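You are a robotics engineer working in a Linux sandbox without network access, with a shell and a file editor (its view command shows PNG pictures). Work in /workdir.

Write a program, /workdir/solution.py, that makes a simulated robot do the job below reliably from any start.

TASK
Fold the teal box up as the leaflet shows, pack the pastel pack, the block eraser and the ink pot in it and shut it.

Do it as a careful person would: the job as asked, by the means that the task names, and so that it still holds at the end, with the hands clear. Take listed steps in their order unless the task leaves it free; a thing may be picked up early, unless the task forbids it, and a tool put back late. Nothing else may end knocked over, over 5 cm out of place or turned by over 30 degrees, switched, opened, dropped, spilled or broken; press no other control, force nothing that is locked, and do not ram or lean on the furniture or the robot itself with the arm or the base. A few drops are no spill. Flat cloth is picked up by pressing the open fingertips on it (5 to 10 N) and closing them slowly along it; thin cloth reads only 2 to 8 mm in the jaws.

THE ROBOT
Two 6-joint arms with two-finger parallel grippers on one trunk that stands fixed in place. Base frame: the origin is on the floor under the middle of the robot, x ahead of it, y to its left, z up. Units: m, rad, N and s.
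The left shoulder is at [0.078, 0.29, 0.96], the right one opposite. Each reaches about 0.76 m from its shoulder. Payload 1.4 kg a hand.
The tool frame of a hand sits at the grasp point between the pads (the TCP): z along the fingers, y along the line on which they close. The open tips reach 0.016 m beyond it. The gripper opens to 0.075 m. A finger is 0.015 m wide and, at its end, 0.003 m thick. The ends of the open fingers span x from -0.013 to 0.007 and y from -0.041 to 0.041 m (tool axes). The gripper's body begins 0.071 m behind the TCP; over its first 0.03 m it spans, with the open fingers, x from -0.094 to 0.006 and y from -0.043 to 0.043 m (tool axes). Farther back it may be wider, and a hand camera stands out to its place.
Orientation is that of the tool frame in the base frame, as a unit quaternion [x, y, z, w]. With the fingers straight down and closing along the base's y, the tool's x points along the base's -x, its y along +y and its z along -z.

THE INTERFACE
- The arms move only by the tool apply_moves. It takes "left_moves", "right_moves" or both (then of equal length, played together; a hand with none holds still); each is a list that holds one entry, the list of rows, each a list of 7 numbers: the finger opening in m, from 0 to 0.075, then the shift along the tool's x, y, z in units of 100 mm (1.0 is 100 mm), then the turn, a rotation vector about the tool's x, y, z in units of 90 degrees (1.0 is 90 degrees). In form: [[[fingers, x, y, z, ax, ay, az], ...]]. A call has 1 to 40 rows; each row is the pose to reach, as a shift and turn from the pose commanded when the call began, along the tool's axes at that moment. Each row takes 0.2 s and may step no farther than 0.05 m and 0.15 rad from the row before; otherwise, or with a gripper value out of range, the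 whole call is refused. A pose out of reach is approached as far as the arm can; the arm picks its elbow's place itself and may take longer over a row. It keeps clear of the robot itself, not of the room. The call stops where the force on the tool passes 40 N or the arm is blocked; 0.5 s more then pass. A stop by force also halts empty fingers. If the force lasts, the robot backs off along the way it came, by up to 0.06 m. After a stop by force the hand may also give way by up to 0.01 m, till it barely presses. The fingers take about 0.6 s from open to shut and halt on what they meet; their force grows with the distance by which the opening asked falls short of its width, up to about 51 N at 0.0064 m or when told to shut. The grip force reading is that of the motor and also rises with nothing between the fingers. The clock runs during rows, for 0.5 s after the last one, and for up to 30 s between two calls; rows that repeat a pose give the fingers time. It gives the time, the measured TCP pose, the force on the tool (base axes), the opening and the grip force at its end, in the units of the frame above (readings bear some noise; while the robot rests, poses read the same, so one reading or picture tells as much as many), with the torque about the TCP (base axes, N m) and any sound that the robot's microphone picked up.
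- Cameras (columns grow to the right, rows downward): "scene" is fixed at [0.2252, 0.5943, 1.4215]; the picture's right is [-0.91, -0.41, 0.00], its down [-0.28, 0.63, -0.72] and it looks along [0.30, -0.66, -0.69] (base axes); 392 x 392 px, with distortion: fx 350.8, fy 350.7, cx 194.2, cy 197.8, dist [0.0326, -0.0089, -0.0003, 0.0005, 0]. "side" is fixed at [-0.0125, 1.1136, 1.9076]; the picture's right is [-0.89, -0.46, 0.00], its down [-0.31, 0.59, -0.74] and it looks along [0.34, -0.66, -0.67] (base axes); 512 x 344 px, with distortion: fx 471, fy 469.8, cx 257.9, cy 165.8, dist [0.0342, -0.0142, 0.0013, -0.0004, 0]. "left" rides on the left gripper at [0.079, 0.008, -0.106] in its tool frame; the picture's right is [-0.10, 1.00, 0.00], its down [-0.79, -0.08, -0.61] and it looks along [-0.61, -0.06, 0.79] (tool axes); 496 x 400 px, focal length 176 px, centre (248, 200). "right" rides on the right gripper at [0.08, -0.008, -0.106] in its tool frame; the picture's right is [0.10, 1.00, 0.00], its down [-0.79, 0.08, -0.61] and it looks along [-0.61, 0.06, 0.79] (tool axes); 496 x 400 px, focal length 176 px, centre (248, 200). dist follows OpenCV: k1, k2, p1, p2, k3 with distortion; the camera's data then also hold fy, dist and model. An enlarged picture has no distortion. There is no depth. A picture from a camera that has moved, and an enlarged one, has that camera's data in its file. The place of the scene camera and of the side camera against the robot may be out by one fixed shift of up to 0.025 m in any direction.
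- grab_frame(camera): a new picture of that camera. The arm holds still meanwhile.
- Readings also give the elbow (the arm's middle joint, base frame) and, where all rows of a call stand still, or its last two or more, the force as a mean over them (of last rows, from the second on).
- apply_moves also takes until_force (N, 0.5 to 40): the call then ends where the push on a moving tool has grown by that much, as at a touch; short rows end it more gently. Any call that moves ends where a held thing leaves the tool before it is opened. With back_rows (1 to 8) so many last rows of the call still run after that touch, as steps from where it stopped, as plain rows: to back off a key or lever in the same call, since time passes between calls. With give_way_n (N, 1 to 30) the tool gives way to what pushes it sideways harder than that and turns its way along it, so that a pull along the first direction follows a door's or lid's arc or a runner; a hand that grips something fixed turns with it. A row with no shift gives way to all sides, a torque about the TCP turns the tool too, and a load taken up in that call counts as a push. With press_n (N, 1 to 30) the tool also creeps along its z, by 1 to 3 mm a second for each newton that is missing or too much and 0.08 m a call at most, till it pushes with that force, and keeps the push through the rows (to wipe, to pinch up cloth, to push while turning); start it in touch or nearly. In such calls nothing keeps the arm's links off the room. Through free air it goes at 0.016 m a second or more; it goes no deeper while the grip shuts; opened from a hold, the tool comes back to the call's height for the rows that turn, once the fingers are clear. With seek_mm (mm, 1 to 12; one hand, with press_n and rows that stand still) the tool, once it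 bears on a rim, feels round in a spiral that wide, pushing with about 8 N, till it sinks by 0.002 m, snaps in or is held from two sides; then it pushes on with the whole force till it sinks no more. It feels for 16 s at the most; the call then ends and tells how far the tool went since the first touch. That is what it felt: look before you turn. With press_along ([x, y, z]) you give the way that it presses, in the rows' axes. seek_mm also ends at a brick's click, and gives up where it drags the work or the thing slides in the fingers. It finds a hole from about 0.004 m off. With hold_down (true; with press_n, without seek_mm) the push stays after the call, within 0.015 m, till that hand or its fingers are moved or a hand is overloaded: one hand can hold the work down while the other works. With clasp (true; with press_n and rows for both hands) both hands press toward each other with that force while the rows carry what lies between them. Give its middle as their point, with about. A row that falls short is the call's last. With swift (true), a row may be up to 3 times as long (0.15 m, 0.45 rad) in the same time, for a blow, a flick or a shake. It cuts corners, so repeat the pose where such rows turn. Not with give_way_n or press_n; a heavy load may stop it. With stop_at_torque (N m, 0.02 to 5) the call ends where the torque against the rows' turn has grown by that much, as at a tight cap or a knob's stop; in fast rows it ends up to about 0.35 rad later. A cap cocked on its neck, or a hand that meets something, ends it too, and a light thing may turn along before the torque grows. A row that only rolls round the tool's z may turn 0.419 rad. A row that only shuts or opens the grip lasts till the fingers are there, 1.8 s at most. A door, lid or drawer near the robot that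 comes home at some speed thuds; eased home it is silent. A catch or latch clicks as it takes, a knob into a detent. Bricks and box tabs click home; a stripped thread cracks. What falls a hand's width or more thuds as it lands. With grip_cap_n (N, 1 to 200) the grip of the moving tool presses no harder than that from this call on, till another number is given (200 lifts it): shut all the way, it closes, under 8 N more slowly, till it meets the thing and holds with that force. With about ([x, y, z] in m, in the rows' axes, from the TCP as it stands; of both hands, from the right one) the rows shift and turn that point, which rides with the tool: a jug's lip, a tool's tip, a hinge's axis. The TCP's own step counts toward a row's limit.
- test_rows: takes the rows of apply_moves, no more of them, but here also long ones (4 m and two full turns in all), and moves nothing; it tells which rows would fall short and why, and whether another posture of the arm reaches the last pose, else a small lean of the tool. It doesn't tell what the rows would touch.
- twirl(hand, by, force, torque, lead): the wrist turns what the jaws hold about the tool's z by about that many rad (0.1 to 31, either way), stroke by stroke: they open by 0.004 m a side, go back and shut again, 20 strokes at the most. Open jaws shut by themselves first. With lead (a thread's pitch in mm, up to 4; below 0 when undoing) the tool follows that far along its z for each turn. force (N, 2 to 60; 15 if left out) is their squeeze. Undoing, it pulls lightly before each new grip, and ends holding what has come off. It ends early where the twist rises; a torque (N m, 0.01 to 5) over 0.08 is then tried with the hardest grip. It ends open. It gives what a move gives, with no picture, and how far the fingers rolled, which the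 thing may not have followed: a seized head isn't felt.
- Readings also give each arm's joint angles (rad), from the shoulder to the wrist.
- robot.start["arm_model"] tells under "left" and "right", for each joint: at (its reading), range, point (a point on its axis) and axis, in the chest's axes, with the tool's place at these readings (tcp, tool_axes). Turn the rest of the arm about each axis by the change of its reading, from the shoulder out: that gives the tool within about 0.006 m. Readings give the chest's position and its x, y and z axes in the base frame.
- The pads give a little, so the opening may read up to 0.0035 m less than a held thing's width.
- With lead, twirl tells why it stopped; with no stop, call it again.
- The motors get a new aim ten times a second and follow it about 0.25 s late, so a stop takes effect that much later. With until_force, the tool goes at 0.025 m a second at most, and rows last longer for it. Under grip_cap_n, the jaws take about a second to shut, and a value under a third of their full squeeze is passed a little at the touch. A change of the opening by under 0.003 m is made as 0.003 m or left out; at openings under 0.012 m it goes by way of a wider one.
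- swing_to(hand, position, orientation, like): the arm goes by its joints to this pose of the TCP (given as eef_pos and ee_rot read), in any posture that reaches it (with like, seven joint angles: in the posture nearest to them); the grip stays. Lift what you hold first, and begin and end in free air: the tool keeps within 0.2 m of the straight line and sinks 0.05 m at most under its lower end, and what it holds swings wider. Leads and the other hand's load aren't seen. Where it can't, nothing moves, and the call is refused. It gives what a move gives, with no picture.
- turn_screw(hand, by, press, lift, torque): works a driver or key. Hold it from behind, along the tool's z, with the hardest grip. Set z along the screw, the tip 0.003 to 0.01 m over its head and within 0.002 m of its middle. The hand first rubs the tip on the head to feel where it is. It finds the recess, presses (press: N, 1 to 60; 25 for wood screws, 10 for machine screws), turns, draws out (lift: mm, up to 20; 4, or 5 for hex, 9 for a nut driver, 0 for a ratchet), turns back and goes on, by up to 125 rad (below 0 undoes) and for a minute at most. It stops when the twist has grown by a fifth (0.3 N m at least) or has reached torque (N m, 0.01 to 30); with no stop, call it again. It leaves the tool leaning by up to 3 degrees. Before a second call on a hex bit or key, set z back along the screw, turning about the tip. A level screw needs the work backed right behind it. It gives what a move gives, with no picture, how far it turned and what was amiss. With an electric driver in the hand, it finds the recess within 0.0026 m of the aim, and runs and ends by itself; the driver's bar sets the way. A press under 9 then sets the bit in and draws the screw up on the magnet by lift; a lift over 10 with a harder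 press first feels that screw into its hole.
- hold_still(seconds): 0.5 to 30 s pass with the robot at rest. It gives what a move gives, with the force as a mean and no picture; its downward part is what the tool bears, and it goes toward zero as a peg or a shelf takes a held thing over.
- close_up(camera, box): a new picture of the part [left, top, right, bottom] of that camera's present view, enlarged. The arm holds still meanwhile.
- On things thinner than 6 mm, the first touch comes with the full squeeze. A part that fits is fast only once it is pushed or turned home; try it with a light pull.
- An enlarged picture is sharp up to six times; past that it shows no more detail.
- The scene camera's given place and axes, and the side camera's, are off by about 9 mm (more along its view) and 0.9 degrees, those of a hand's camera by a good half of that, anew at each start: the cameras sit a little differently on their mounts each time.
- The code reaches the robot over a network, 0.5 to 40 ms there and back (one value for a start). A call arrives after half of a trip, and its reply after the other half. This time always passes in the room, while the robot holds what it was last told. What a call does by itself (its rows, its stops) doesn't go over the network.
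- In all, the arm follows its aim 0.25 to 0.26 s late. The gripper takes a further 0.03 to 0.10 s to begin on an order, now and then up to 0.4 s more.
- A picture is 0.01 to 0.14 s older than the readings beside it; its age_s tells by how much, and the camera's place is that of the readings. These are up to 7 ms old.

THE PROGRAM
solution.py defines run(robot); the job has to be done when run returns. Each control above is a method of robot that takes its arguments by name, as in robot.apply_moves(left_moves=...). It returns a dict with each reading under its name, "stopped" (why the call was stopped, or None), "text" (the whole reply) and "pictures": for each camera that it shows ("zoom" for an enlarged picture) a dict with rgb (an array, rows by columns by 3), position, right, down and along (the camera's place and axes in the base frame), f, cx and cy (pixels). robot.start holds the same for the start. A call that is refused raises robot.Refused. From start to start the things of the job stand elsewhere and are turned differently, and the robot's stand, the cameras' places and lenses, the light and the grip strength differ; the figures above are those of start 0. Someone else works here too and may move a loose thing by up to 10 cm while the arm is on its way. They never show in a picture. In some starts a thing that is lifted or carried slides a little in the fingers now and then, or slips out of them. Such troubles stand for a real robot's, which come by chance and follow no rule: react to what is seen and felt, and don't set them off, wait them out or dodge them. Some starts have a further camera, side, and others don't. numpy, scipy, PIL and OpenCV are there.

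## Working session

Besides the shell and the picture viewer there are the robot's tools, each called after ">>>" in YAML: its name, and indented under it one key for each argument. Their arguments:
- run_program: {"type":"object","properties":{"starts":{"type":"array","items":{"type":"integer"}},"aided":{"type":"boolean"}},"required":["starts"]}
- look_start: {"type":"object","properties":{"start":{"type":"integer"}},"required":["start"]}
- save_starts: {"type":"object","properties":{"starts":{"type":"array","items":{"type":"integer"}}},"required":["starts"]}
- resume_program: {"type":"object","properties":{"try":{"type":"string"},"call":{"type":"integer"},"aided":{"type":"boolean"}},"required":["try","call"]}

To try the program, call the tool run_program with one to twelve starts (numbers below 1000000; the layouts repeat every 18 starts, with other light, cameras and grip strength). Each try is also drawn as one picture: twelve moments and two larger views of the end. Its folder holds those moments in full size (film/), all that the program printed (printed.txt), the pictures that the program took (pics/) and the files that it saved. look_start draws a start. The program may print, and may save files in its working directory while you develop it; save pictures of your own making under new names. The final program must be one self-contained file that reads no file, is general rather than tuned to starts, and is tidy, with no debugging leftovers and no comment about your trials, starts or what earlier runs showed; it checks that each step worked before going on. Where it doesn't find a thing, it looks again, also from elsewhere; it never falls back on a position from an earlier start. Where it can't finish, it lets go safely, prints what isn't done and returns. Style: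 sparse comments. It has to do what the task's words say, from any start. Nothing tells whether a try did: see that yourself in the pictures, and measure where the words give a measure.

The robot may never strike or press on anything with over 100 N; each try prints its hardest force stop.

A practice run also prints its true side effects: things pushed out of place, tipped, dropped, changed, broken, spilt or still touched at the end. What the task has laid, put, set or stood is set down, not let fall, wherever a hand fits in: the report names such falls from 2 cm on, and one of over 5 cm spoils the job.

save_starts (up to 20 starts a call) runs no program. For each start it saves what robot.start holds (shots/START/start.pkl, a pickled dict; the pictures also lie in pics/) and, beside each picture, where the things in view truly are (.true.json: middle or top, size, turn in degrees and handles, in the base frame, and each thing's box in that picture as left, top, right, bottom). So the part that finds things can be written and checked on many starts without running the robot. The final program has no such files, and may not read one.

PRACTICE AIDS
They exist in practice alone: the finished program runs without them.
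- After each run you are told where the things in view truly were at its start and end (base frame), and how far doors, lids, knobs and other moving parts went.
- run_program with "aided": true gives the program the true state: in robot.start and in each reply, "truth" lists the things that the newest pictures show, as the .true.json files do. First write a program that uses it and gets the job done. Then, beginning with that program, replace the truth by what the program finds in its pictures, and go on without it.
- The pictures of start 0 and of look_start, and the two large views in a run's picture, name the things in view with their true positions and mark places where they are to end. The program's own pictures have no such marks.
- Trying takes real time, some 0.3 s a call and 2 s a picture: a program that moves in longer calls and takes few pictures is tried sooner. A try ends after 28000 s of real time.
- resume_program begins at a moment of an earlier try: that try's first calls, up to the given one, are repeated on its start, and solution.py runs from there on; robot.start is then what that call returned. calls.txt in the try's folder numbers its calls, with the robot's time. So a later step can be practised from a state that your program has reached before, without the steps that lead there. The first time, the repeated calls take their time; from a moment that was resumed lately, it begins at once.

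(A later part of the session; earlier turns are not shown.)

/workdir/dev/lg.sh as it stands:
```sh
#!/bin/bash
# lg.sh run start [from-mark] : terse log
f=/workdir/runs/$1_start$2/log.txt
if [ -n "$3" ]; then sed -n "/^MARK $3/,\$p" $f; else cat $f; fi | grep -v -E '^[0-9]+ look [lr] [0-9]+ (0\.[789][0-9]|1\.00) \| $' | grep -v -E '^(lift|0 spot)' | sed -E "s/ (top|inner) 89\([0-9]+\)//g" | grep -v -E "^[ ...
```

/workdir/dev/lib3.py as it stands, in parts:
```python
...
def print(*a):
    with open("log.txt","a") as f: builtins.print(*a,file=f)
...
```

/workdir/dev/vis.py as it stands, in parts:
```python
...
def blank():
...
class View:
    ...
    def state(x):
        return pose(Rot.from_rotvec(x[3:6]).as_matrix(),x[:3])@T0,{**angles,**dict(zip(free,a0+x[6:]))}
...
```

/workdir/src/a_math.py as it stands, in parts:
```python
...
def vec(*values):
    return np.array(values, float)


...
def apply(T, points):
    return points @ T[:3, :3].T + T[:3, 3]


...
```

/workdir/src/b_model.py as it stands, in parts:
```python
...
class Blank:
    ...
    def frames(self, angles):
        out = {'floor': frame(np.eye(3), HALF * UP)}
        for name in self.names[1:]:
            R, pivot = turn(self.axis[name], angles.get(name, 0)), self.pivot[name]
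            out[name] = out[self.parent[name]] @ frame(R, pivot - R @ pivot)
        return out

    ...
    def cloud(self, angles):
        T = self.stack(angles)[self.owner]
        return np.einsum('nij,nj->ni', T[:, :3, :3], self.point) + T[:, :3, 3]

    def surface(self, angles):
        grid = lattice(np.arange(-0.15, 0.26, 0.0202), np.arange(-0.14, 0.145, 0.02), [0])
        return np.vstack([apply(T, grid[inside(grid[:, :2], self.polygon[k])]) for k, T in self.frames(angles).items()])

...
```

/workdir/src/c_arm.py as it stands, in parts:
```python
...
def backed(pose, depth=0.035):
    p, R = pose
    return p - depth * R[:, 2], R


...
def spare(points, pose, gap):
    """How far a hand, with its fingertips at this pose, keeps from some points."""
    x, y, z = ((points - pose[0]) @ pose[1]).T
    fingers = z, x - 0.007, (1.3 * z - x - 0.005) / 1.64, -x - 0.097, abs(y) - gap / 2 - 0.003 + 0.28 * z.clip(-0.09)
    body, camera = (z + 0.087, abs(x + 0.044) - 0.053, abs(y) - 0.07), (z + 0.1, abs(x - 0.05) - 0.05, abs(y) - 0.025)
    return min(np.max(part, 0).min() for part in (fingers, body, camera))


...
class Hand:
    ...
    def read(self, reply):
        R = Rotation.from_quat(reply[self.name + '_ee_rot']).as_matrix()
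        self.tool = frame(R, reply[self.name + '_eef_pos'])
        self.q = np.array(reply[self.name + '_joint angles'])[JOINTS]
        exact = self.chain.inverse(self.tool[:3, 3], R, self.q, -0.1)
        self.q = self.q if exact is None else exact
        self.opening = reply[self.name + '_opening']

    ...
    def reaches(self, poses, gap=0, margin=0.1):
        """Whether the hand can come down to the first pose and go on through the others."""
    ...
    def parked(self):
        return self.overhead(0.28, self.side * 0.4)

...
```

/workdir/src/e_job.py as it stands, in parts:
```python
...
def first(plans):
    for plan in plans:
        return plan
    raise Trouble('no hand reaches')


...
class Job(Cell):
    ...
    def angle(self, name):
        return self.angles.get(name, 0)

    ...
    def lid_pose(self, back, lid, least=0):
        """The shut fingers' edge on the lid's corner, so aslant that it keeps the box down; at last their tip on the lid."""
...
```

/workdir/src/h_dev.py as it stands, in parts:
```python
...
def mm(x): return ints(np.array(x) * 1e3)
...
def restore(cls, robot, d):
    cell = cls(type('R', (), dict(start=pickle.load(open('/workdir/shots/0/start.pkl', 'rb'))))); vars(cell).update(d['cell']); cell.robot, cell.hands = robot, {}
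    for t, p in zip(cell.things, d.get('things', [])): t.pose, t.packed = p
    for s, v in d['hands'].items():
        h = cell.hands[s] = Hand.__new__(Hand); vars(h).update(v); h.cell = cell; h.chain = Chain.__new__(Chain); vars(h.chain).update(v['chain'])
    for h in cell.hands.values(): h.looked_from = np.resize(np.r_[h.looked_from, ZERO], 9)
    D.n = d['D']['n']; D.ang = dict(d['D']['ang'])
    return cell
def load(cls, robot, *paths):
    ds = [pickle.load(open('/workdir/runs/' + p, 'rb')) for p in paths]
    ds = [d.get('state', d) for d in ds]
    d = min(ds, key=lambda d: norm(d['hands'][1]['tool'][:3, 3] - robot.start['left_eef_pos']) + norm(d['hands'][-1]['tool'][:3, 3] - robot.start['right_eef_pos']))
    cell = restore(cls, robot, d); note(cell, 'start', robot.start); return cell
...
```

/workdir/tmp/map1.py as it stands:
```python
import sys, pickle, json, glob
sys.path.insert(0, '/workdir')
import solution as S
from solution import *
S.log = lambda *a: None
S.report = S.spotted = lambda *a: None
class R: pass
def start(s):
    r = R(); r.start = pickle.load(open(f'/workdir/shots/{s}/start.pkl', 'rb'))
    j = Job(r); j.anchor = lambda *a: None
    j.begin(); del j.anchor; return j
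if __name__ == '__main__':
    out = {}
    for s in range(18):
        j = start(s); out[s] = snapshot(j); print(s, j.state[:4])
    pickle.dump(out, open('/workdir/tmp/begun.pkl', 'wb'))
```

View /workdir/tmp/v.png

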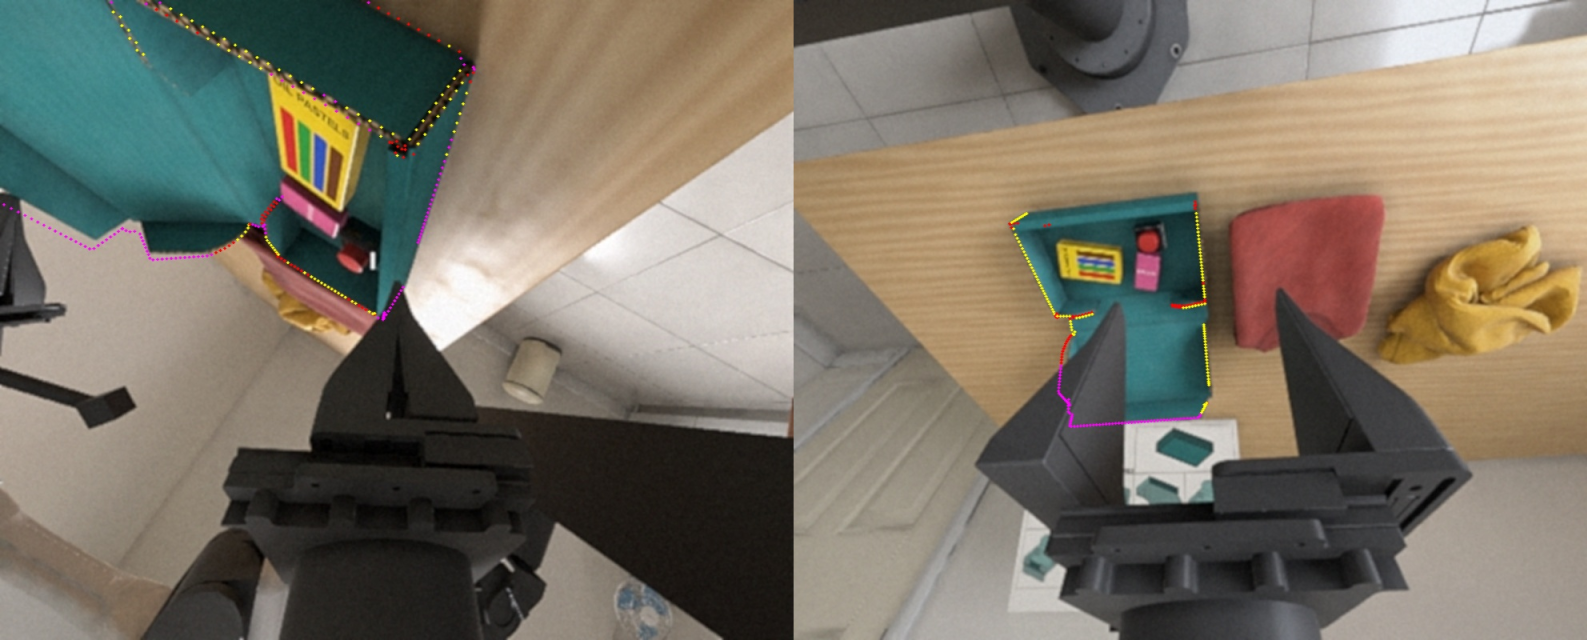

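```bash
cd /workdir && cat src/b_model.py
```

```text
# ---------------------------------------------------------------- the blank

HALF = 0.0015
SIDES = {1: 'left ', -1: 'right '}
WOOD = vec(0.2, 0.31)
SLOT = np.array([(-60, 37.5), (-55.3, 37.5), (-55.3, 74.5), (-60, 74.5)]) / 1e3


def cut_pattern():
    """Each panel's parent, hinge (point and axis) and outline on the flat blank, in mm."""
    panels = {}
    for name, parent, u0, v0, u1, v1 in [
            ('floor', None, -64, 101.5, 64, 101.5), ('front', 'floor', -64, 102.5, -107.3, 102.5),
            ('top', 'front', -107.3, 98.5, -113.7, 98.5), ('inner', 'top', -113.7, 98, -153.8, 98),
            ('back', 'floor', 64, 101.5, 107.3, 101.5), ('lid', 'back', 107.3, 97, 225, 97),
            ('flap', 'lid', 225, 91, 257, 80.5)]:
        panels[name] = parent, (u0, 0), -np.sign(u0) * V, [(u0, v0), (u1, v1), (u1, -v1), (u0, -v0)]
    for s, n in SIDES.items():
        for name, parent, (u, v), axis, outline in [
                ('side', 'floor', (0, 101.5), s * U, [(-60.5, 101.5), (-60.5, 145), (60.5, 145), (60.5, 101.5)]),
                ('front ear', n + 'side', (-60.5, 124), V,
                 [(-60.5, 105), (-115, 105), (-115, 133), (-95, 143), (-60.5, 143)]),
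                ('back ear', n + 'side', (60.5, 124), -V,
                 [(60.5, 105), (60.5, 143), (90, 143), (108.5, 133), (108.5, 105)]),
                ('tab', 'inner', (-153.8, 56), V, [(-153.8, 39), (-156.8, 41), (-156.8, 72), (-153.8, 74)]),
                ('wing', 'lid', (170, 97), s * U,
                 [(110.7, 97), (114, 105.5), (121, 114.3), (133, 123.7), (149, 131.5), (201, 131.5), (215, 97)])]:
            panels[n + name] = parent, (u, s * v), axis, [(a, s * b) for a, b in outline]
    return panels


def inside(points, polygon):
    edge = np.roll(polygon, -1, 0) - polygon
    normal = np.c_[-edge[:, 1], edge[:, 0]]
    return (points @ normal.T >= (normal * polygon).sum(1)).all(-1)


def anticlockwise(polygon):
    (x, y), (nx, ny) = polygon.T, np.roll(polygon, -1, 0).T
    return polygon if (x * ny - y * nx).sum() > 0 else polygon[::-1]


class Blank:
    """The jointed model of the box and the edges of it that a camera sees."""

    def __init__(self):
        panels = cut_pattern()
        self.names = list(panels)
        self.parent = {k: p[0] for k, p in panels.items()}
        self.pivot = {k: vec(*p[1], 0) / 1e3 for k, p in panels.items()}
        self.axis = {k: p[2] for k, p in panels.items()}
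        self.polygon = {k: anticlockwise(np.array(p[3]) / 1e3) for k, p in panels.items()}
        slots = [('floor', anticlockwise(SLOT * [1, s])[::-1]) for s in SIDES]
        samples = []
        for name, polygon in list(self.polygon.items()) + slots:
            joined = [self.polygon[k] for k in self.names if self.parent[k] == name or self.parent[name] == k]
            for a, b in zip(polygon, np.roll(polygon, -1, 0)):
                count, along = max(1, int(norm(b - a) / 0.004)), (b - a) / norm(b - a)
                for p in a + np.outer((np.arange(count) + 0.5) / count, b - a):
                    crease = any(inside(p + 2e-4 * vec(along[1], -along[0]), other) for other in joined)
                    samples += [[*p, 0, *along, 0, self.names.index(name), face] for face in ([0] if crease else SIDES)]
        samples = np.array(samples)
        self.point, self.along = samples[:, :3], samples[:, 3:6]
        self.owner, self.face = samples[:, 6].astype(int), samples[:, 7]

    def frames(self, angles):
        out = {'floor': frame(np.eye(3), HALF * UP)}
        for name in self.names[1:]:
            R, pivot = turn(self.axis[name], angles.get(name, 0)), self.pivot[name]
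            out[name] = out[self.parent[name]] @ frame(R, pivot - R @ pivot)
        return out

    def stack(self, angles):
        return np.array(list(self.frames(angles).values()))

    def branch(self, names):
        """Which panels move with these hinges."""
        moved = set(names)
        for name in self.names:
            if self.parent[name] in moved:
                moved.add(name)
        return np.array([name in moved for name in self.names])

    def cloud(self, angles):
        T = self.stack(angles)[self.owner]
        return np.einsum('nij,nj->ni', T[:, :3, :3], self.point) + T[:, :3, 3]

    def surface(self, angles):
        grid = lattice(np.arange(-0.15, 0.26, 0.0202), np.arange(-0.14, 0.145, 0.02), [0])
        return np.vstack([apply(T, grid[inside(grid[:, :2], self.polygon[k])]) for k, T in self.frames(angles).items()])

    def depth(self, frames, rays, skip):
        depth = np.full(len(rays), np.inf)
        for i, (T, polygon) in enumerate(zip(frames, self.polygon.values())):
            R, t = T[:3, :3], T[:3, 3]
            normal = R[:, 2] * -np.sign(R[:, 2] @ t)
            k = (t @ normal + HALF) / np.minimum(rays @ normal, -1e-9)
            hit = inside((rays * k[:, None] - t) @ R[:, :2], polygon) & (k > 0) & (skip != i)
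            depth[hit] = np.minimum(depth[hit], k[hit])
        return depth

    def outline(self, T, angles, focal):
        """Where teal ends in a view: panel, place on it, place before the camera, outward direction."""
        frames = T @ self.stack(angles)
        R = frames[self.owner, :3, :3]
        P = np.einsum('nij,nj->ni', R, self.point) + frames[self.owner, :3, 3]
        along, normal = np.einsum('nij,nj->ni', R, self.along), R[:, :, 2]
        out, distance = np.cross(along, normal), norm(P)
        ray, pixel = P / distance[:, None], distance[:, None] / focal
        facing, cut = -(normal * ray).sum(1), self.face != 0
        own = np.where(cut, facing * self.face, abs(facing)) > 0.08
        bare = cut & (-(out * ray).sum(1) * 2 * HALF > 0.7 * pixel[:, 0])
        normal = normal * self.face[:, None]
        across = np.cross(along, ray)
        across *= (np.sign((across * np.where(bare[:, None], -normal, out)).sum(1)) / (norm(across) + 1e-9))[:, None]
        shift = HALF * np.where(cut[:, None], normal, across)
        P = P + shift
        inner, outer = ((self.depth(frames, P + k * pixel * across, self.owner) - 1) * distance for k in (-1.5, 2))
        bare &= outer > 0.002
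        keep = np.where(own, (inner > -0.001) & (bare | np.isinf(outer)), bare & (inner > 0.002) & np.isfinite(inner))
        keep &= P[:, 2] > 0.02
        for F in frames:
            if abs(F[:3, 2] @ F[:3, 3]) < 0.012:
                keep &= bare & np.isfinite(self.depth(frames, P - 4 * pixel * across, -1)) | (
                    abs((P - F[:3, 3]) @ F[:3, 2]) > 0.004)
        local = self.point[keep] + np.einsum('nji,nj->ni', R[keep], shift[keep])
        return self.owner[keep], local, P[keep], across[keep]


class View:
    """A picture with its lens."""

    def __init__(self, picture):
        self.rgb, self.focal = picture['rgb'], picture['f']
        self.centre = vec(picture['cx'], picture['cy']) - 0.5
        self.scale = vec(self.focal, picture.get('fy', self.focal))
        self.bend = picture.get('dist', [0, 0])
        axes = np.array([picture['right'], picture['down'], picture['along']]).T
        self.pose = frame(Rotation.from_matrix(axes).as_matrix(), picture['position'])
        self.smooth = cv2.GaussianBlur(self.rgb.astype('f4'), (0, 0), 0.6)
        self.grey = self.smooth.mean(2)
        self.tint = self.smooth[..., 1:].mean(2) - self.smooth[..., 0]
        self.teal = self.tint / (self.grey + 20)
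        card = self.teal > 0.3
        level, hue = np.median([self.grey[card], self.teal[card]], 1) if card.sum() > 50 else (100, 0.5)
        self.teal += 0.5 * (0.5 - hue)
        dull = (abs(self.teal) < 0.17) | (self.grey < 0.36 * level) & (self.teal < 0.3)
        chroma = -np.diff(np.log(self.smooth + 12))
        table = (abs(chroma - WOOD) < 0.13).all(2) & (self.grey > 60)
        usual, light = (np.median(chroma[table], 0), np.median(self.grey[table])) if table.sum() > 500 else (WOOD, 140)
        a, b = (chroma - usual).transpose(2, 0, 1)
        wood = (abs(a) < 0.07) & (abs(b) < 0.13) & (self.grey > 45)
        self.colour = dict(wood=wood, dark=(dull | (self.grey < 0.62 * light)) & (self.teal < 0.3),
                           yellow=(a < 0.13) & (a > -0.3) & (b > 0.27), pink=(a > 0.05) & (b < -0.33),
                           red=(a > 0.55) & (abs(b + 0.15) < 0.2) & (self.smooth[..., 0] > 60))
        hiding = (dull | self.colour['yellow'] | self.colour['pink']).astype('u1')
        self.blocked = cv2.dilate(cv2.morphologyEx(hiding, cv2.MORPH_OPEN, np.ones((5, 5))), np.ones((5, 5))) > 0

    def pixel(self, P):
        x = P[..., :2] / np.maximum(P[..., 2:], 1e-3)
        r2 = np.minimum((x * x).sum(-1, keepdims=True), 1)
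        return x * (1 + self.bend[0] * r2 + self.bend[1] * r2 * r2) * self.scale + self.centre

    def edges(self, P, across, reach):
        """Seeks the nearest end of teal across each point, within reach pixels."""
        at = self.pixel(P)
        way = self.pixel(P + 1e-4 * across) - at
        way /= norm(way)[:, None] + 1e-12
        size = np.array(self.teal.shape[::-1])
        col, row = np.clip(np.round(at).astype(int), 0, size - 1).T
        usable = (at > 3).all(1) & (at < size - 4).all(1) & ~self.blocked[row, col]
        steps = np.arange(-reach - 2, reach + 2.1, 0.5)
        lines = (at[:, None] + steps[None, :, None] * way[:, None]).transpose(2, 0, 1)[::-1]
        teal, tint = (map_coordinates(a, lines, order=1, mode='nearest') for a in (self.teal, self.tint))
        drop = tint[:, 3:-5] - tint[:, 5:-3]
        good = (teal[:, :-8] > 0.25) & (teal[:, 1:-7] - teal[:, 7:-1] > 0.25)
        good &= map_coordinates(self.blocked, lines[:, :, 4:-4], order=0, mode='nearest') == 0
        good[:, 1:-1] &= (drop[:, 1:-1] >= drop[:, :-2]) & (drop[:, 1:-1] > drop[:, 2:])
        good[:, [0, -1]] = False
        i, j = np.arange(len(at)), np.argmin(np.where(good, abs(steps[4:-4]), 1e3), 1).clip(1, drop.shape[1] - 2)
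        a, b, c = drop[i, j - 1], drop[i, j], drop[i, j + 1]
        off = steps[4:-4][j] + 0.25 * np.clip((c - a) / np.maximum(2 * b - a - c, 1e-6), -1, 1)
        return at, way, off, usable, usable & good[i, j]

    def fingertip(self, guess, reach=22, zoom=4):
        grey = cv2.GaussianBlur(self.rgb.astype('f4').max(2), (0, 0), 0.5)
        patch = cv2.getRectSubPix(grey, (2 * reach, 2 * reach), tuple(map(float, guess)))
        patch = cv2.resize(patch, None, fx=zoom, fy=zoom, interpolation=cv2.INTER_CUBIC)
        band = reach * zoom // 2
        dark, light = np.percentile(patch[-band:], 12), np.median(patch[:band])
        count, label = cv2.connectedComponents((patch < dark + min(0.5 * (light - dark), 45)).astype('u1'))
        rooted = np.bincount(label[-1], minlength=count)
        rooted[0] = 0
        rows, cols = np.nonzero(label == rooted.argmax())
        if light < 1.35 * dark + 10 or rooted.max() == 0 or rows.min() < 2:
            return None
        end = rows < rows.min() + 0.16 * band
        return guess + vec(cols[end].mean() + 0.5, rows.min()) / zoom - reach


class Thing:
    """A block to be packed, known by its size and by the colour of itself or of its cap."""

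    def __init__(self, name, size, colour, slot, cap=None):
        self.name, self.size, self.colour, self.slot = name, vec(*size), colour, vec(*slot, 2 * HALF)
        self.body = self.mark = self.size * lattice((-0.5, 0.5), (-0.5, 0.5), (0, 1))
        if cap:
            radius, low = cap
            self.mark = np.array([turn(UP, a) @ vec(radius, 0, z) for a in range(0, 360, 30) for z in (low, size[2])])
            self.body = np.minimum(self.body, vec(1, 1, low))
        self.pose, self.packed = None, False

    def seek(self, view, T, level):
        """How well, and in what pose, the thing explains a blot of its colour. T leads from the base to the camera."""
        mask = cv2.morphologyEx(view.colour[self.colour].astype('u1'), cv2.MORPH_CLOSE, np.ones((5, 5)))
        back, best = np.linalg.inv(T), (0, None)
        for contour in cv2.findContours(mask, cv2.RETR_EXTERNAL, cv2.CHAIN_APPROX_NONE)[0]:
            hull = cv2.convexHull(contour)
            ray = back[:3, :3] @ np.r_[(contour.mean((0, 1)) - view.centre) / view.scale, 1]
            start = back[:3, 3] + ray * (level + self.mark[:, 2].mean() - back[2, 3]) / min(ray[2], -0.05)
            if cv2.contourArea(hull) > 8 and ray[2] < -0.1 and 0.1 < start[0] < 0.85 and abs(start[1]) < 0.5:
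                best = max(best, self.explain(view, T, hull, vec(*start[:2], level)), key=lambda fit: fit[0])
        return best

    def explain(self, view, T, hull, start):
        def pose(x):
            return frame(turn(UP, 4 * x[2]), start + vec(x[0], x[1], 0) / 1e3)

        def outline(points, x):
            return cv2.convexHull(view.pixel(apply(T @ pose(x), points)).astype('f4'))[:, 0]

        def cover(polygon, grown=0):
            edge = np.roll(polygon, -1, 0) - polygon
            normal = np.c_[-edge[:, 1], edge[:, 0]] / (norm(edge)[:, None] + 1e-9)
            return np.clip((grid @ normal.T - (normal * polygon).sum(1)).min(1) + 0.5 + grown, 0, 1)

        def cost(x):
            return -sum(cover(outline(points, x)) @ votes for points, votes in parts)

        if not 0.25 < cv2.contourArea(hull) / cv2.contourArea(outline(self.mark, ZERO)) < 2:
            return 0, None
        shown = view.pixel(apply(T, start + 0.75 * self.size[1] * lattice((-1, 1), (-1, 1), (0, 0.6))))
        low, high = np.clip([shown.min(0), shown.max(0)], 0, view.grey.shape[::-1]).astype(int)
        grid = lattice(*map(range, low, high)).astype(int)
        own, dark = cover(hull[:, 0], 0.8), view.colour['dark'][grid[:, 1], grid[:, 0]]
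        parts = [(self.mark, np.maximum(2 * own - 1, 0.7 * dark - 1))]
        if self.body is not self.mark:
            parts.append((self.body, np.maximum(own, dark) - 0.5))
        guess = min((vec(0, 0, a / 4) for a in range(0, 180, 10)), key=cost)
        x = minimize(cost, guess, method='Nelder-Mead',
                     options=dict(initial_simplex=guess + 3 * np.eye(4, 3), xatol=0.1, fatol=0.1)).x
        mark, body = cover(outline(self.mark, x)), cover(outline(self.body, x))
        return mark @ own / (np.maximum(mark, own).sum() + 1) * (body @ np.maximum(own, dark)) / (body.sum() + 1), pose(x)
```

```bash
cd /workdir && cat tmp/dbg.py; cat tmp/dry3.py; sed -n 1,200p tmp/dry.py | head -120; cat src/a_math.py | sed -n 1,200p | grep -E "^(def|class|[A-Z]+ ?=|[A-Z, ]+ =)"
```

```text
import sys
sys.argv = ['x', '()']
exec(open('dry3.py').read())
def upto(s, name):
    j = get(s); j.__class__ = Full; j.th = truth(s); j.was = {}
    for h in j.hands.values(): j.anchor(h, h.parked())
    S.log = lambda *a: None
    for what, done, step in j.steps():
        if name in what: return j, done, step
        j.achieve(what, done, step)
from dry import *
S.spotted = lambda *a: None
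class Full(Dry):
    def glance(self, hand, thing):
        if thing.pose is None:
            if getattr(thing, 'seen', False):
                p, R = PUT[0]; T = frame(turn(UP, bearing(*R[:2, 1])), p * [1, 1, 0]); thing.packed = abs(p[1]) < 0.09 and abs(p[0]) < 0.06
                thing.pose = T if thing.packed else self.box() @ T
            else:
                t = self.th[thing.name]; thing.pose = frame(turn(UP, t['yaw']), vec(*t['centre'][:2], self.state[2]))
        thing.seen = True
        return True
    def call(self, control, **a):
        self.clicks += 1
        return Dry.call(self, control, **a)
    def look(self, hand):
        for k in self.unsure:
            if k == 'front' and self.angles['inner' if 'inner' in self.angles else k] == 89.3: self.angles[k] = 89.3
            if k == 'back' and self.angles[k] == 45: self.angles[k] = 38
            if 'ear' in k and self.angles[k] < 80: self.angles[k] = max(self.angles[k], self.was.get(k, 0) + 25); self.was[k] = self.angles[k]
        self.unsure = {}
    def survey(self):
        import traceback
        if len(sys.argv) > 3: print(''.join(l for l in traceback.format_exc().splitlines(True) if 'File' not in l))
        raise Stop()
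class Stop(Exception): pass
PUT = [None]
def say(tag, *h):
    if tag == 'put': PUT[0] = h[0].goal
    if tag.startswith('!!'): print('   ', tag)
S.say = say
for s in eval(sys.argv[1]):
    j = get(s); j.__class__ = Full; j.th = truth(s); j.was = {}
    for h in j.hands.values(): j.anchor(h, h.parked())
    print('== %d edge %.3f' % (s, j.edge)); t0 = time.time()
    for what, done, step in j.steps():
        out = []; j.low = j.keep = 1
        S.log = lambda *a: a[0] in ('pry', 'lift') or out.append(' '.join(map(str, a[1:] if a[0] != 'berth' else a)).replace('right ', '').replace('left ', '').replace('front ear', '').replace('back ear', ''))
        try: j.achieve(what, done, step)
        except (Stop, Trouble) as e: print('  FAIL', what, e, out); break
        if out and (len(sys.argv) > 2 or 'pack' in what) or j.low < 0.008 or j.keep < 0.003: print('  ', what[-14:], '%d/%d' % (min(99, j.low * 1e3), min(99, j.keep * 1e3)), '; '.join(dict.fromkeys(out)))
"""Dry run: perfect tracking, no physics."""
from map2 import *
S.say = lambda *a: None
class Dry(Job):
    low = 1; jm = 9
    def call(self, control, **a):
        if control == 'apply_moves':
            for h in self.hands.values():
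                if h.name + '_moves' in a: h.q, h.tool, h.opening = h.aim, h.sent, h.gap
        if control == 'swing_to':
            h = self.hands[1 if a['hand'] == 'left' else -1]; h.q = np.array(a['like'])[JOINTS]
        return dict(text='', stopped=None)
    def look(self, hand): self.unsure = {}
    def survey(self): raise Trouble('survey')
_expand = Hand.expand
def expand(self, stop, count):
    first = self.aim
    c = _expand(self, stop, count)
    for t in np.linspace(0, 1, min(count, 4) + 1)[1:]:
        q = first + t * (self.aim - first)
        self.cell.low = min(self.cell.low, self.apart(q))
    for k in c:
        p, R, _ = self.chain.forward(k[:6]); x, _, z = (p + HULL @ R.T).T
        self.cell.keep = min(getattr(self.cell, 'keep', 1), np.maximum(x - 0.165, z - 0.86).min())
    return c
Hand.expand = expand
def dry(x, y, yaw, **angles):
    j = get(0); j.__class__ = Dry
    j.state[:] = 0; j.state[:4] = x, y, 0.74, np.radians(yaw); j.angles = {k.replace('_', ' '): v for k, v in angles.items()}
    for h in j.hands.values(): j.anchor(h, h.parked())
    return j
SID = dict(left_side=79, right_side=79)
EAR = dict(SID, left_front_ear=85, right_front_ear=85, left_back_ear=85, right_back_ear=85)
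FRO = dict({k: 89 for k in EAR}, front=89, top=89, inner=89)
WIN = dict(FRO, left_wing=83, right_wing=83)
BAC = dict(WIN, back=38, lid=3)
FLA = dict(BAC, flap=79)
def attempt(j, f):
    plans = []
    S.log = lambda *a: plans.append(a)
    try: f(j)
    except Trouble as e: return 'X', plans
    return '%d/%d' % (min(j.low * 1e3, 99), min(j.keep * 1e3, 99)), plans
def front(j):
    j.raise_front(); j.clicks = 0; j.roll_front()
STEPS = dict(
    ears=(SID, lambda j: [j.fold_ear(s, e) for s in (-1, 1) for e in (1, -1)], lambda P: ','.join(p[2].split(',')[1] for p in P if p[0] == 'plan')),
    rock=(EAR, lambda j: j.rock(-1), lambda P: ' '.join('%d' % p[2] for p in P)),
    front=(dict(EAR, front=28), front, lambda P: ''),
    wings=(FRO, lambda j: [j.fold_up(s, 'wing') for s in (1, 1, -1, -1)], lambda P: ','.join(p[2][6:] for p in P[::2])),
    back=(WIN, lambda j: j.raise_back(), lambda P: ' '.join(ints(p[1]) for p in P)),
    flap=(BAC, lambda j: j.fold_flap(), lambda P: ' '.join(ints(np.r_[p[1:4], p[4] * 100]) for p in P)),
    shut=(FLA, lambda j: (j.lower_lid(), j.tuck_flap()), lambda P: ''))
if __name__ == '__main__':
    for name in sys.argv[2:]:
        ang, f, show = STEPS[name]; print('==', name)
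        xs = eval(sys.argv[1])
        for x in xs:
            row = []
            for y in 0.02, 0.07, 0.12, 0.17, 0.22:
                r, P = attempt(dry(x, y, 0, **ang), f); row.append('%-24s' % (r + ' ' + show(P)))
            print(x, *row, flush=True)
U, V, UP = np.eye(3)
ZERO = np.zeros(3)
DOWN = np.diag([-1.0, 1.0, -1.0])
class Trouble(Exception):
def vec(*values):
def norm(x):
def turn(axis, degrees):
def rotvec(R):
def slerp(A, B, t):
def frame(R, p):
    T = np.eye(4)
def apply(T, points):
def lattice(*axes):
def bearing(x, y):
def wrap(degrees, period=360):
```

```bash
cd /workdir && for s in 3 5 6 8 10 11 13; do echo "== $s"; W=140 dev/lg.sh 059 $s 14 | grep -v MARK | grep -v -E "^[0-9]+ (touch|in|held) " | head -14; done
```

```text
== 3
410 look r 142 0.83 flap 62(65) | 
414 lid l@61,1,142 e-2,1,-2 f0,-1,-1 g0 r@-73,-26,34 e-2,2,1 f0,0,0 g0 | box 0.356 0.094 -1 t1 back 91 lid 13
415 lid l@38,-2,137 e-2,1,-1 f0,-2,-2 g0 r@-73,-26,34 e-2,2,1 f0,0,0 g0 | box 0.355 0.094 -1 t0 lid 25
416 lid l@16,-6,125 e-4,1,-2 f2,-3,-3 g0 r@-73,-26,34 e-2,2,1 f0,0,0 g0 | lid 38
417 69 l@-7,-10,84 e9,-1,2 f-2,2,0 g0 r@-72,-25,34 e-1,3,1 f1,0,0 g0 | lid 66
418 69 l@-5,-12,80 e10,-3,4 f-2,2,0 g0 r@-73,-25,34 e-2,3,1 f1,0,0 g0 | 
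419 69 l@-5,-13,79 e10,-4,5 f-2,2,-1 g0 r@-73,-25,34 e-2,3,1 f0,0,0 g0 | lid 68
421 over r@-28,-49,96 e-1,0,-1 f0,0,0 g60 | lid 71
426 caged r@-31,-52,79 e-4,-2,-5 f-1,-1,2 g60 l@71,-40,27 e-1,0,-1 f0,0,2 g0 | RBE 90 LBE 90
428 tucked r@-35,-51,78 e-7,-1,-6 f4,0,0 g25 l@69,-41,30 e-2,-1,2 f-3,0,0 g0 | box 0.354 0.093 -2 t0 back 88 lid 77 flap 100
429 tucked r@-34,-51,78 e-6,-1,-6 f4,0,0 g25 l@69,-41,30 e-3,-1,2 f-3,0,1 g0 | flap 103
430 tucked r@-32,-52,79 e-4,-2,-5 f5,0,0 g25 l@68,-40,30 e-3,0,2 f-4,0,0 g0 | flap 109
432 upright r@-34,-55,66 e-2,-5,-4 f0,0,-1 g24 l@71,-40,30 e0,0,2 f0,0,-1 g0 | box 0.354 0.091 0 t0 back 89 lid 80 flap 95
433 press r@-35,-54,50 e-2,-4,0 f0,1,-2 g27 l@71,-40,30 e0,0,2 f0,0,-1 g0 | lid 91 flap 88
== 5
berth 365,100 0.0 gain 0.023
545 look l 126 0.79 LBE 91(86) RW 99(96) | 
548 carried l@2,63,28 e0,2,-1 f1,-1,1 g2 | box 0.353 0.110 1 t0
550 look l 123 0.80 LBE 91(86) RW 99(96) | 
557 look r 148 0.78 RW 99(96) | 
561 lid l@62,0,142 e-2,0,-2 f0,-1,-1 g0 r@-72,-26,32 e-1,2,-1 f0,-1,1 g0 | box 0.351 0.110 1 t1 back 91 lid 13
562 lid l@39,-2,137 e-1,1,-1 f0,-2,-3 g0 r@-72,-26,32 e-1,2,-1 f0,-1,1 g0 | box 0.351 0.111 1 t0 lid 25
563 lid l@16,-7,124 e-3,0,-3 f0,-2,-1 g0 r@-72,-25,32 e-1,3,-1 f0,-1,1 g0 | lid 38
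564 69 l@-2,-11,85 e13,-2,4 f-3,2,1 g0 r@-72,-25,32 e-1,3,-1 f0,-1,1 g0 | lid 65
565 69 l@-5,-12,77 e11,-3,4 f-2,2,0 g0 r@-74,-25,31 e-3,3,-2 f0,-1,2 g0 | lid 71
569 over r@-28,-50,96 e-1,0,-1 f1,0,0 g60 | box 0.351 0.110 2 t0 lid 75 flap 62
575 caged r@-29,-55,78 e-2,-5,-7 f-1,-1,2 g60 l@72,-39,27 e0,1,-1 f0,0,2 g0 | box 0.351 0.110 1 t0 LBE 90 lid 72 RBE 90
577 tucked r@-38,-50,77 e-9,0,-6 f5,1,-1 g23 l@69,-39,28 e-3,1,0 f-3,0,1 g0 | back 87 lid 77 flap 97
578 tucked r@-36,-51,77 e-7,-1,-6 f5,0,-1 g23 l@68,-39,28 e-3,1,0 f-4,0,1 g0 | flap 106
== 6
420 look r 178 0.79 flap 62(65) | 
424 lid l@60,1,141 e-3,1,-3 f0,-1,-1 g0 r@-72,-26,33 e-1,2,0 f0,-1,1 g0 | box 0.364 0.096 0 t0 back 91 lid 12 flap 66
425 lid l@41,-2,139 e0,1,1 f1,-2,-2 g0 r@-72,-26,33 e-1,2,0 f0,-1,1 g0 | lid 22
426 lid l@15,-7,125 e-5,0,-3 f2,-3,-3 g0 r@-72,-26,33 e-1,2,0 f0,-1,1 g0 | lid 37
427 69 l@-8,-9,83 e7,0,1 f-2,1,0 g0 r@-72,-26,33 e-1,2,0 f0,-1,1 g0 | lid 66
428 69 l@-9,-10,80 e6,-1,3 f-1,1,-1 g0 r@-73,-25,32 e-2,3,-1 f-1,-1,2 g0 | lid 67
432 over r@-27,-52,95 e0,-2,-1 f0,0,1 g60 | 
436 caged r@-28,-53,81 e-1,-3,-3 f-1,0,1 g60 l@72,-40,26 e1,0,-2 f0,0,1 g0 | LBE 90 RBE 90 lid 70
438 tucked r@-36,-48,80 e-7,2,-3 f4,0,0 g26 l@69,-39,26 e-3,1,-2 f-3,1,1 g0 | box 0.363 0.096 -1 t0 back 87 lid 76 flap 94
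439 tucked r@-32,-49,81 e-4,1,-2 f4,0,0 g26 l@68,-39,26 e-4,1,-2 f-4,0,1 g0 | flap 104
441 upright r@-34,-50,69 e-2,0,-1 f-1,-1,-1 g23 l@71,-39,26 e0,1,-2 f-1,0,0 g0 | back 87 lid 82 flap 93
442 press r@-35,-50,51 e-1,0,1 f0,0,-1 g26 l@71,-39,26 e0,1,-2 f-1,0,0 g0 | lid 92 flap 87
449 look l 107 0.88 LBE 86(89) back 90(87) flap 64(87) | 
== 8
433 look r 163 0.80 flap 62(67) | flap 67
439 lid l@60,-1,144 e-3,-1,0 f0,-1,-2 g0 r@-74,-30,31 e-3,-2,-2 f1,0,-1 g0 | box 0.354 0.103 3 t0 back 91 lid 11 flap 70
440 lid l@42,-4,141 e2,-1,3 f1,-2,-3 g0 r@-74,-30,31 e-3,-2,-2 f1,0,-1 g0 | lid 20
441 lid l@15,-8,126 e-4,0,-2 f2,-3,-4 g0 r@-74,-31,31 e-3,-3,-2 f1,0,-1 g0 | lid 36
442 69 l@-9,-9,82 e7,-1,0 f-2,2,1 g0 r@-74,-31,31 e-3,-3,-2 f1,0,-1 g0 | lid 66
443 69 l@-13,-8,76 e2,1,-3 f-1,1,1 g0 r@-74,-31,31 e-3,-3,-2 f1,0,-1 g0 | lid 71
444 69 l@-13,-8,83 e3,1,0 f-1,0,-1 g0 r@-74,-31,31 e-3,-3,-2 f1,0,0 g0 | lid 67
449 over r@-26,-50,98 e1,0,1 f0,0,0 g60 | lid 69 flap 67
453 caged r@-29,-55,80 e-2,-5,-4 f0,0,-1 g60 l@72,-39,28 e1,1,0 f0,0,0 g0 | RBE 90 LBE 90
455 tucked r@-34,-51,79 e-5,-1,-5 f5,1,-1 g25 l@69,-40,27 e-2,0,-1 f-3,0,1 g0 | box 0.354 0.104 2 t0 back 86 lid 78 flap 100
456 tucked r@-32,-51,80 e-3,-1,-4 f5,1,-1 g25 l@69,-40,27 e-3,0,-1 f-4,0,1 g0 | flap 104
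458 upright r@-33,-52,65 e-1,-2,-5 f0,-1,0 g24 l@72,-40,27 e0,0,-1 f0,1,0 g0 | box 0.355 0.103 3 t0 lid 84 flap 92
459 press r@-34,-52,50 e0,-2,1 f0,1,-2 g26 l@72,-41,27 e0,-1,-1 f0,1,0 g0 | lid 92 flap 87
466 look l 137 0.90 back 90(87) flap 64(87) | 
== 10
467 lid l@60,1,141 e-3,1,-3 f0,-1,-1 g0 r@-71,-29,33 e0,-1,0 f1,0,-1 g0 | box 0.346 0.112 1 t1 back 91 lid 13
468 lid l@38,-2,137 e-2,1,-1 f0,-2,-2 g0 r@-71,-29,33 e0,-1,0 f1,0,-1 g0 | box 0.346 0.112 1 t0 lid 24
469 lid l@17,-7,126 e-3,0,-1 f0,-1,-2 g0 r@-71,-29,33 e0,-1,0 f1,0,-1 g0 | lid 37
470 69 l@-8,-9,82 e7,0,1 f-2,2,1 g0 r@-71,-30,33 e0,-2,0 f1,0,-1 g0 | lid 67
471 69 l@-8,-10,81 e7,-2,3 f-1,1,0 g0 r@-71,-30,33 e0,-2,0 f1,1,-1 g0 | 
472 69 l@-7,-11,80 e9,-2,5 f-1,1,-1 g0 r@-71,-30,33 e0,-2,0 f1,1,-1 g0 | 
477 over r@-27,-50,97 e1,0,0 f0,0,0 g60 | lid 72 flap 64
482 caged r@-28,-54,80 e-1,-4,-5 f-1,-1,2 g60 l@72,-40,28 e0,0,0 f0,0,1 g0 | LBE 90 RBE 90
   >> 484 stopped in row 8 (right hand): the held thing left the tool; the commanded pose is now the measured one
485 tucked r@-36,-52,77 e-7,-2,-7 f4,0,0 g24 l@68,-39,28 e-3,1,0 f-3,0,1 g0 | back 88 lid 77 flap 100
486 tucked r@-35,-52,77 e-6,-2,-7 f5,0,0 g24 l@68,-38,28 e-3,2,0 f-4,-1,0 g0 | box 0.344 0.111 1 t0 flap 105
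487 tucked r@-34,-53,78 e-5,-3,-6 f6,0,0 g24 l@67,-38,28 e-5,2,0 f-5,-1,0 g0 | lid 76 flap 110
489 upright r@-36,-53,65 e-4,-3,-5 f0,-1,-1 g24 l@69,-39,28 e-3,1,0 f0,0,0 g0 | flap 95
490 press r@-36,-53,50 e-2,-3,0 f0,0,-2 g26 l@69,-39,28 e-3,1,0 f0,0,0 g0 | lid 90 flap 90
== 11
449 look r 99 0.64 | 
454 lid l@60,1,142 e-4,1,-2 f-1,-1,-1 g0 r@-71,-28,32 e0,0,-1 f0,0,1 g0 | box 0.367 0.094 1 t0 back 91 lid 13 flap 66
455 lid l@40,-3,138 e-1,0,0 f-1,-1,-1 g0 r@-71,-28,33 e0,0,0 f0,0,1 g0 | lid 24
456 lid l@16,-7,125 e-4,0,-2 f1,-2,-2 g0 r@-71,-27,33 e0,1,0 f-1,-1,1 g0 | lid 38
457 69 l@-8,-10,83 e7,-1,2 f-2,1,0 g0 r@-71,-27,33 e0,1,0 f0,-1,1 g0 | lid 66
458 69 l@-9,-11,82 e7,-2,4 f-1,0,-2 g0 r@-71,-27,32 e0,1,-1 f-1,-1,1 g0 | 
459 69 l@-7,-12,81 e9,-3,6 f-1,0,-2 g0 r@-71,-27,32 e0,1,-1 f-1,-1,1 g0 | 
463 over r@-27,-49,96 e0,1,0 f0,0,1 g60 | lid 72
468 caged r@-29,-53,80 e-2,-3,-4 f-1,0,1 g60 l@70,-40,29 e-1,0,1 f0,0,1 g0 | LBE 90 RBE 90
470 tucked r@-35,-46,81 e-7,4,-3 f4,0,-1 g24 l@69,-40,29 e-2,0,1 f-3,0,1 g0 | box 0.367 0.094 0 t0 back 88 lid 75 flap 96
471 tucked r@-34,-47,82 e-5,3,-2 f5,0,-1 g24 l@68,-40,29 e-3,0,1 f-4,0,1 g0 | lid 74 flap 101
473 upright r@-34,-47,68 e-2,3,-1 f-1,-2,0 g24 l@70,-39,29 e-1,1,1 f0,0,-1 g0 | lid 81 flap 94
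474 press r@-34,-47,52 e0,3,2 f0,-1,-1 g27 l@70,-39,29 e-1,1,1 f0,0,-1 g0 | lid 91 flap 89
481 look l 141 0.84 RBE 86(89) LBE 86(89) back 90(87) flap 66(88) | back 87
== 13
442 look r 85 0.64 lid 5(-0) | 
447 lid l@60,0,144 e-4,0,0 f0,-1,-2 g0 r@-69,-27,34 e2,1,1 f-1,-1,1 g0 | box 0.356 0.111 -1 t1 back 91 lid 13
448 lid l@38,-3,137 e-3,0,-1 f1,-2,-3 g0 r@-69,-27,34 e2,1,1 f-1,-1,1 g0 | box 0.356 0.111 -1 t0 lid 25
449 lid l@18,-8,127 e-2,-1,-1 f1,-3,-3 g0 r@-69,-27,34 e2,1,1 f-1,-1,1 g0 | lid 37
450 69 l@-4,-10,86 e11,-1,5 f-2,1,-1 g0 r@-69,-27,35 e2,1,2 f0,-1,1 g0 | lid 66
451 69 l@-1,-13,82 e14,-4,9 f-1,1,-2 g0 r@-69,-27,34 e2,1,1 f0,-1,1 g0 | lid 68
452 69 l@0,-14,79 e15,-5,11 f-1,1,-3 g0 r@-70,-27,34 e1,1,1 f0,-1,1 g0 | RBE 90 lid 70
457 over r@-27,-51,95 e0,-1,-1 f0,0,1 g60 | lid 79
462 caged r@-29,-55,80 e-2,-5,-4 f0,0,0 g60 l@71,-39,27 e0,1,-1 f0,0,1 g0 | back 88 LBE 89 lid 73 flap 61
464 tucked r@-34,-49,80 e-5,1,-3 f4,0,-1 g25 l@68,-40,29 e-4,0,1 f-2,0,1 g0 | lid 76 flap 95
466 upright r@-32,-49,70 e0,1,0 f-1,0,-2 g24 l@71,-39,29 e-1,1,1 f0,-1,-1 g0 | flap 92
467 press r@-34,-48,50 e0,2,1 f0,0,-1 g26 l@71,-39,29 e-1,1,1 f0,0,-1 g0 | lid 92 flap 87
474 look l 147 0.91 RBE 85(89) LBE 83(89) back 91(87) lid 89(92) flap 66(87) | 
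```

```bash
cd /workdir/tmp && cat map2.py | head -20; cat > g1.py <<'EOF'
import sys; sys.argv=['x','()']
exec(open('dry3.py').read())
import pickle
for s in (3,5,6,8,9,10,11,13):
    d = pickle.load(open('../runs/059_start%d/state_14.pkl'%s,'rb'))
    j = S.restore(Full, None, d)
    hand = j.hands[1]; hand.finger=0
    back, lid = j.angle('back'), j.angle('lid')
    def pose(total, least=0): return j.lid_pose(min(90, total - lid), max(lid, total - 90), least)
    def way(least):
        poses = [pose(total, least) for total in np.linspace(back + lid, max(90, back + lid), 8)]
        behind = poses[0][0] - 0.012 * poses[0][1][:, 0], poses[0][1]
        return [backed(behind, 0.05), behind] + poses
    for h in j.hands.values(): h.aim = h.parked()
    least = first(p for p in range(0, 30, 3) if hand.reaches(way(p), 0, 0.1))
    T = j.blank.frames(j.angles)
    pts = np.vstack([j.blank.cloud(j.angles), j.blank.surface(j.angles)])
    print(s, mm(j.state[:3]), 'back %.0f lid %.0f flap %.0f'%(back,lid,j.angle('flap')), 'least', least, 'start', mm(way(least)[0][0]), 'behind', mm(way(least)[1][0]), 'flap tip', mm(apply(T['flap'], vec(0.257,0,0))), 'spare', mm([spare(pts, way(least)[k], 0) for k in (0,1)]), 'true', {k: round(d['D']['ang'][k]) for k in ('back','lid','flap')})
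EOF
python3 g1.py
```

```text
from map1 import *
B = pickle.load(open('begun.pkl', 'rb'))
def get(s):
    r = R(); r.start = pickle.load(open(f'/workdir/shots/{s}/start.pkl', 'rb'))
    return restore(Job, r, pickle.loads(pickle.dumps(B[s])))
def truth(s):
    th = {}
    for f in glob.glob(f'/workdir/shots/{s}/pics/*.true.json'):
        for t in json.load(open(f))['things']: th.setdefault(t['name'], t)
    return th
if __name__ == '__main__':
    xs, ys = np.arange(0.85, 0.1, -0.003), np.arange(0.6, -0.35, -0.003)
    G = np.stack([*np.meshgrid(xs, ys, indexing='ij'), np.full((len(xs), len(ys)), 0.74)], -1)
    tiles = []
    for s in range(18):
        j = get(s); im = np.zeros((*G.shape[:2], 3), 'u1'); 
        for side, h in j.hands.items():
            v = View(j.robot.start['pictures'][h.name])
            P = apply(j.camera(h) @ np.linalg.inv(j.box()), G); at = v.pixel(P).astype('f4')
            w = cv2.remap(v.rgb, at[..., 0], at[..., 1], cv2.INTER_LINEAR)
3 362,99,739 back 35 lid 1 flap 62 least 12 start 211,21,116 behind 220,0,72 flap tip 190,0,127 spare 11,9 true {'back': 38, 'lid': -1, 'flap': 65}
5 364,143,737 back 38 lid 3 flap 64 least 12 start 202,21,127 behind 212,0,82 flap tip 178,0,137 spare 13,12 true {'back': 40, 'lid': 0, 'flap': 64}
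6 362,99,741 back 36 lid -0 flap 62 least 12 start 210,21,116 behind 220,0,72 flap tip 190,0,128 spare 11,9 true {'back': 36, 'lid': -1, 'flap': 65}
8 365,99,740 back 34 lid 1 flap 62 least 15 start 211,21,115 behind 222,0,71 flap tip 191,0,126 spare 9,7 true {'back': 35, 'lid': -1, 'flap': 65}
9 362,100,741 back 39 lid 1 flap 61 least 12 start 204,21,125 behind 214,0,80 flap tip 182,0,136 spare 12,10 true {'back': 40, 'lid': -1, 'flap': 63}
10 359,102,736 back 39 lid 1 flap 64 least 12 start 204,21,125 behind 214,0,80 flap tip 180,0,135 spare 13,12 true {'back': 40, 'lid': 0, 'flap': 66}
11 360,93,741 back 35 lid -0 flap 63 least 12 start 213,21,113 behind 222,0,69 flap tip 192,0,125 spare 11,9 true {'back': 36, 'lid': -1, 'flap': 65}
13 368,115,735 back 34 lid 4 flap 63 least 12 start 209,21,119 behind 218,0,75 flap tip 186,0,130 spare 13,11 true {'back': 38, 'lid': 0, 'flap': 64}
```

```bash
cd /workdir && for s in 1 3 4 5 6 8 9 10 11 12 13; do echo "== $s $(grep -E '^MARK' runs/059_start$s/log.txt | awk '{printf "%s:%d ", $2, $3-p; p=$3}')"; grep -E "!!" runs/059_start$s/log.txt | cut -c1-150 | head -5; done; for p in "4 347" "6 16" "10 275"; do set -- $p; grep -B4 -A3 ">> $2 " runs/059_start$1/log.txt | cut -c1-170; echo; done
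```

```text
== 1 00:31 01:41 02:0 03:21 04:10 05:24 06:21 07:64 08:39 
== 3 00:32 01:40 02:0 03:18 04:9 05:27 06:21 07:65 08:42 09:37 10:16 11:26 12:34 13:21 14:18 15:34 end:3 
== 4 00:29 01:37 02:0 03:24 04:55 05:25 06:20 07:89 08:50 09:45 10:29 11:24 12:29 13:19 
93 !! fold in the right front ear: the box is not seen where it should be  | 
116 !! fold in the right front ear: the box is not seen where it should be  | 
347 !! fold in the right wing: a move was cut short  | RW 10
== 5 00:28 01:40 02:0 03:16 04:18 05:28 06:24 07:95 08:45 09:71 10:29 11:26 12:31 13:28 14:62 15:48 end:3 
536 !! pack the things: the ink pot was not reached  | 
== 6 00:39 01:43 02:0 03:14 04:9 05:22 06:19 07:83 08:41 09:42 10:16 11:24 12:30 13:16 14:16 15:35 end:3 
16 !! fold up the left side: a move was cut short  | LS 10
== 8 00:32 01:39 02:20 03:25 04:10 05:24 06:23 07:56 08:38 09:44 10:15 11:24 12:42 13:20 14:16 15:38 end:3 
== 9 00:29 01:46 02:0 03:14 04:9 05:25 06:21 07:79 08:55 09:30 10:24 11:16 12:29 13:19 14:16 
68 !! fold up the right side: the box is not seen where it should be  | 
== 10 00:30 01:49 02:0 03:17 04:9 05:24 06:23 07:71 08:35 09:75 10:27 11:27 12:28 13:23 14:19 15:42 end:3 
275 !! fold in the right wing: a move was cut short  | RW 2
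== 11 00:28 01:43 02:0 03:15 04:9 05:24 06:21 07:60 08:55 09:82 10:19 11:16 12:27 13:28 14:18 15:36 end:3 
== 12 00:31 01:32 02:22 03:15 
105 !! fold in the right front ear: a move was cut short  | 
122 !! fold in the right front ear: a move was cut short  | 
140 !! fold in the right front ear: a move was cut short  | 
157 !! fold in the right front ear: a move was cut short  | 
174 !! fold in the right front ear: a move was cut short  | 
== 13 00:32 01:44 02:0 03:17 04:19 05:30 06:23 07:63 08:62 09:49 10:17 11:17 12:31 13:19 14:15 15:36 end:3 
334 hold l@160,42,-3 e-2,-3,-6 f0,-4,-19 g0 | 
lift right wing pitch 9
338 look r 92 0.81 | 
339 edge r@160,-124,1 e-2,3,1 f1,11,-1 g41 | 
   >> 347 stopped in row 3 (right hand): the arm was blocked; the commanded pose is now the measured one
347 !! fold in the right wing: a move was cut short  | RW 10
355 look l 167 0.71 RBE 92(88) LBE 88(83) RW 23(10) | 
359 look l 131 0.77 RBE 92(88) LBE 88(83) | 

5 hold r@-2,-41,0 e-2,4,-3 f1,4,-20 g0 | 
lift left side pitch 0
8 look l 171 0.91 | 
9 edge l@0,140,0 e0,-1,0 f0,-12,-1 g41 | 
   >> 16 stopped in row 3 (left hand): the arm was blocked; the commanded pose is now the measured one
16 !! fold up the left side: a move was cut short  | LS 10
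24 look l 336 0.97 | 
27 look r 232 0.90 | 

263 hold l@159,45,1 e-3,0,-2 f0,-5,-22 g0 | 
lift right wing pitch 9
267 look r 112 0.88 LBE 87(84) inner 89(92) | 
268 edge r@160,-123,-1 e-2,4,-1 f1,11,0 g41 | 
   >> 275 stopped in row 3 (right hand): the arm was blocked; the commanded pose is now the measured one
275 !! fold in the right wing: a move was cut short  | RW 2
283 look l 249 0.88 inner 89(92) RW 35(2) | 
berth 320,90 0.0 gain 0.013
```

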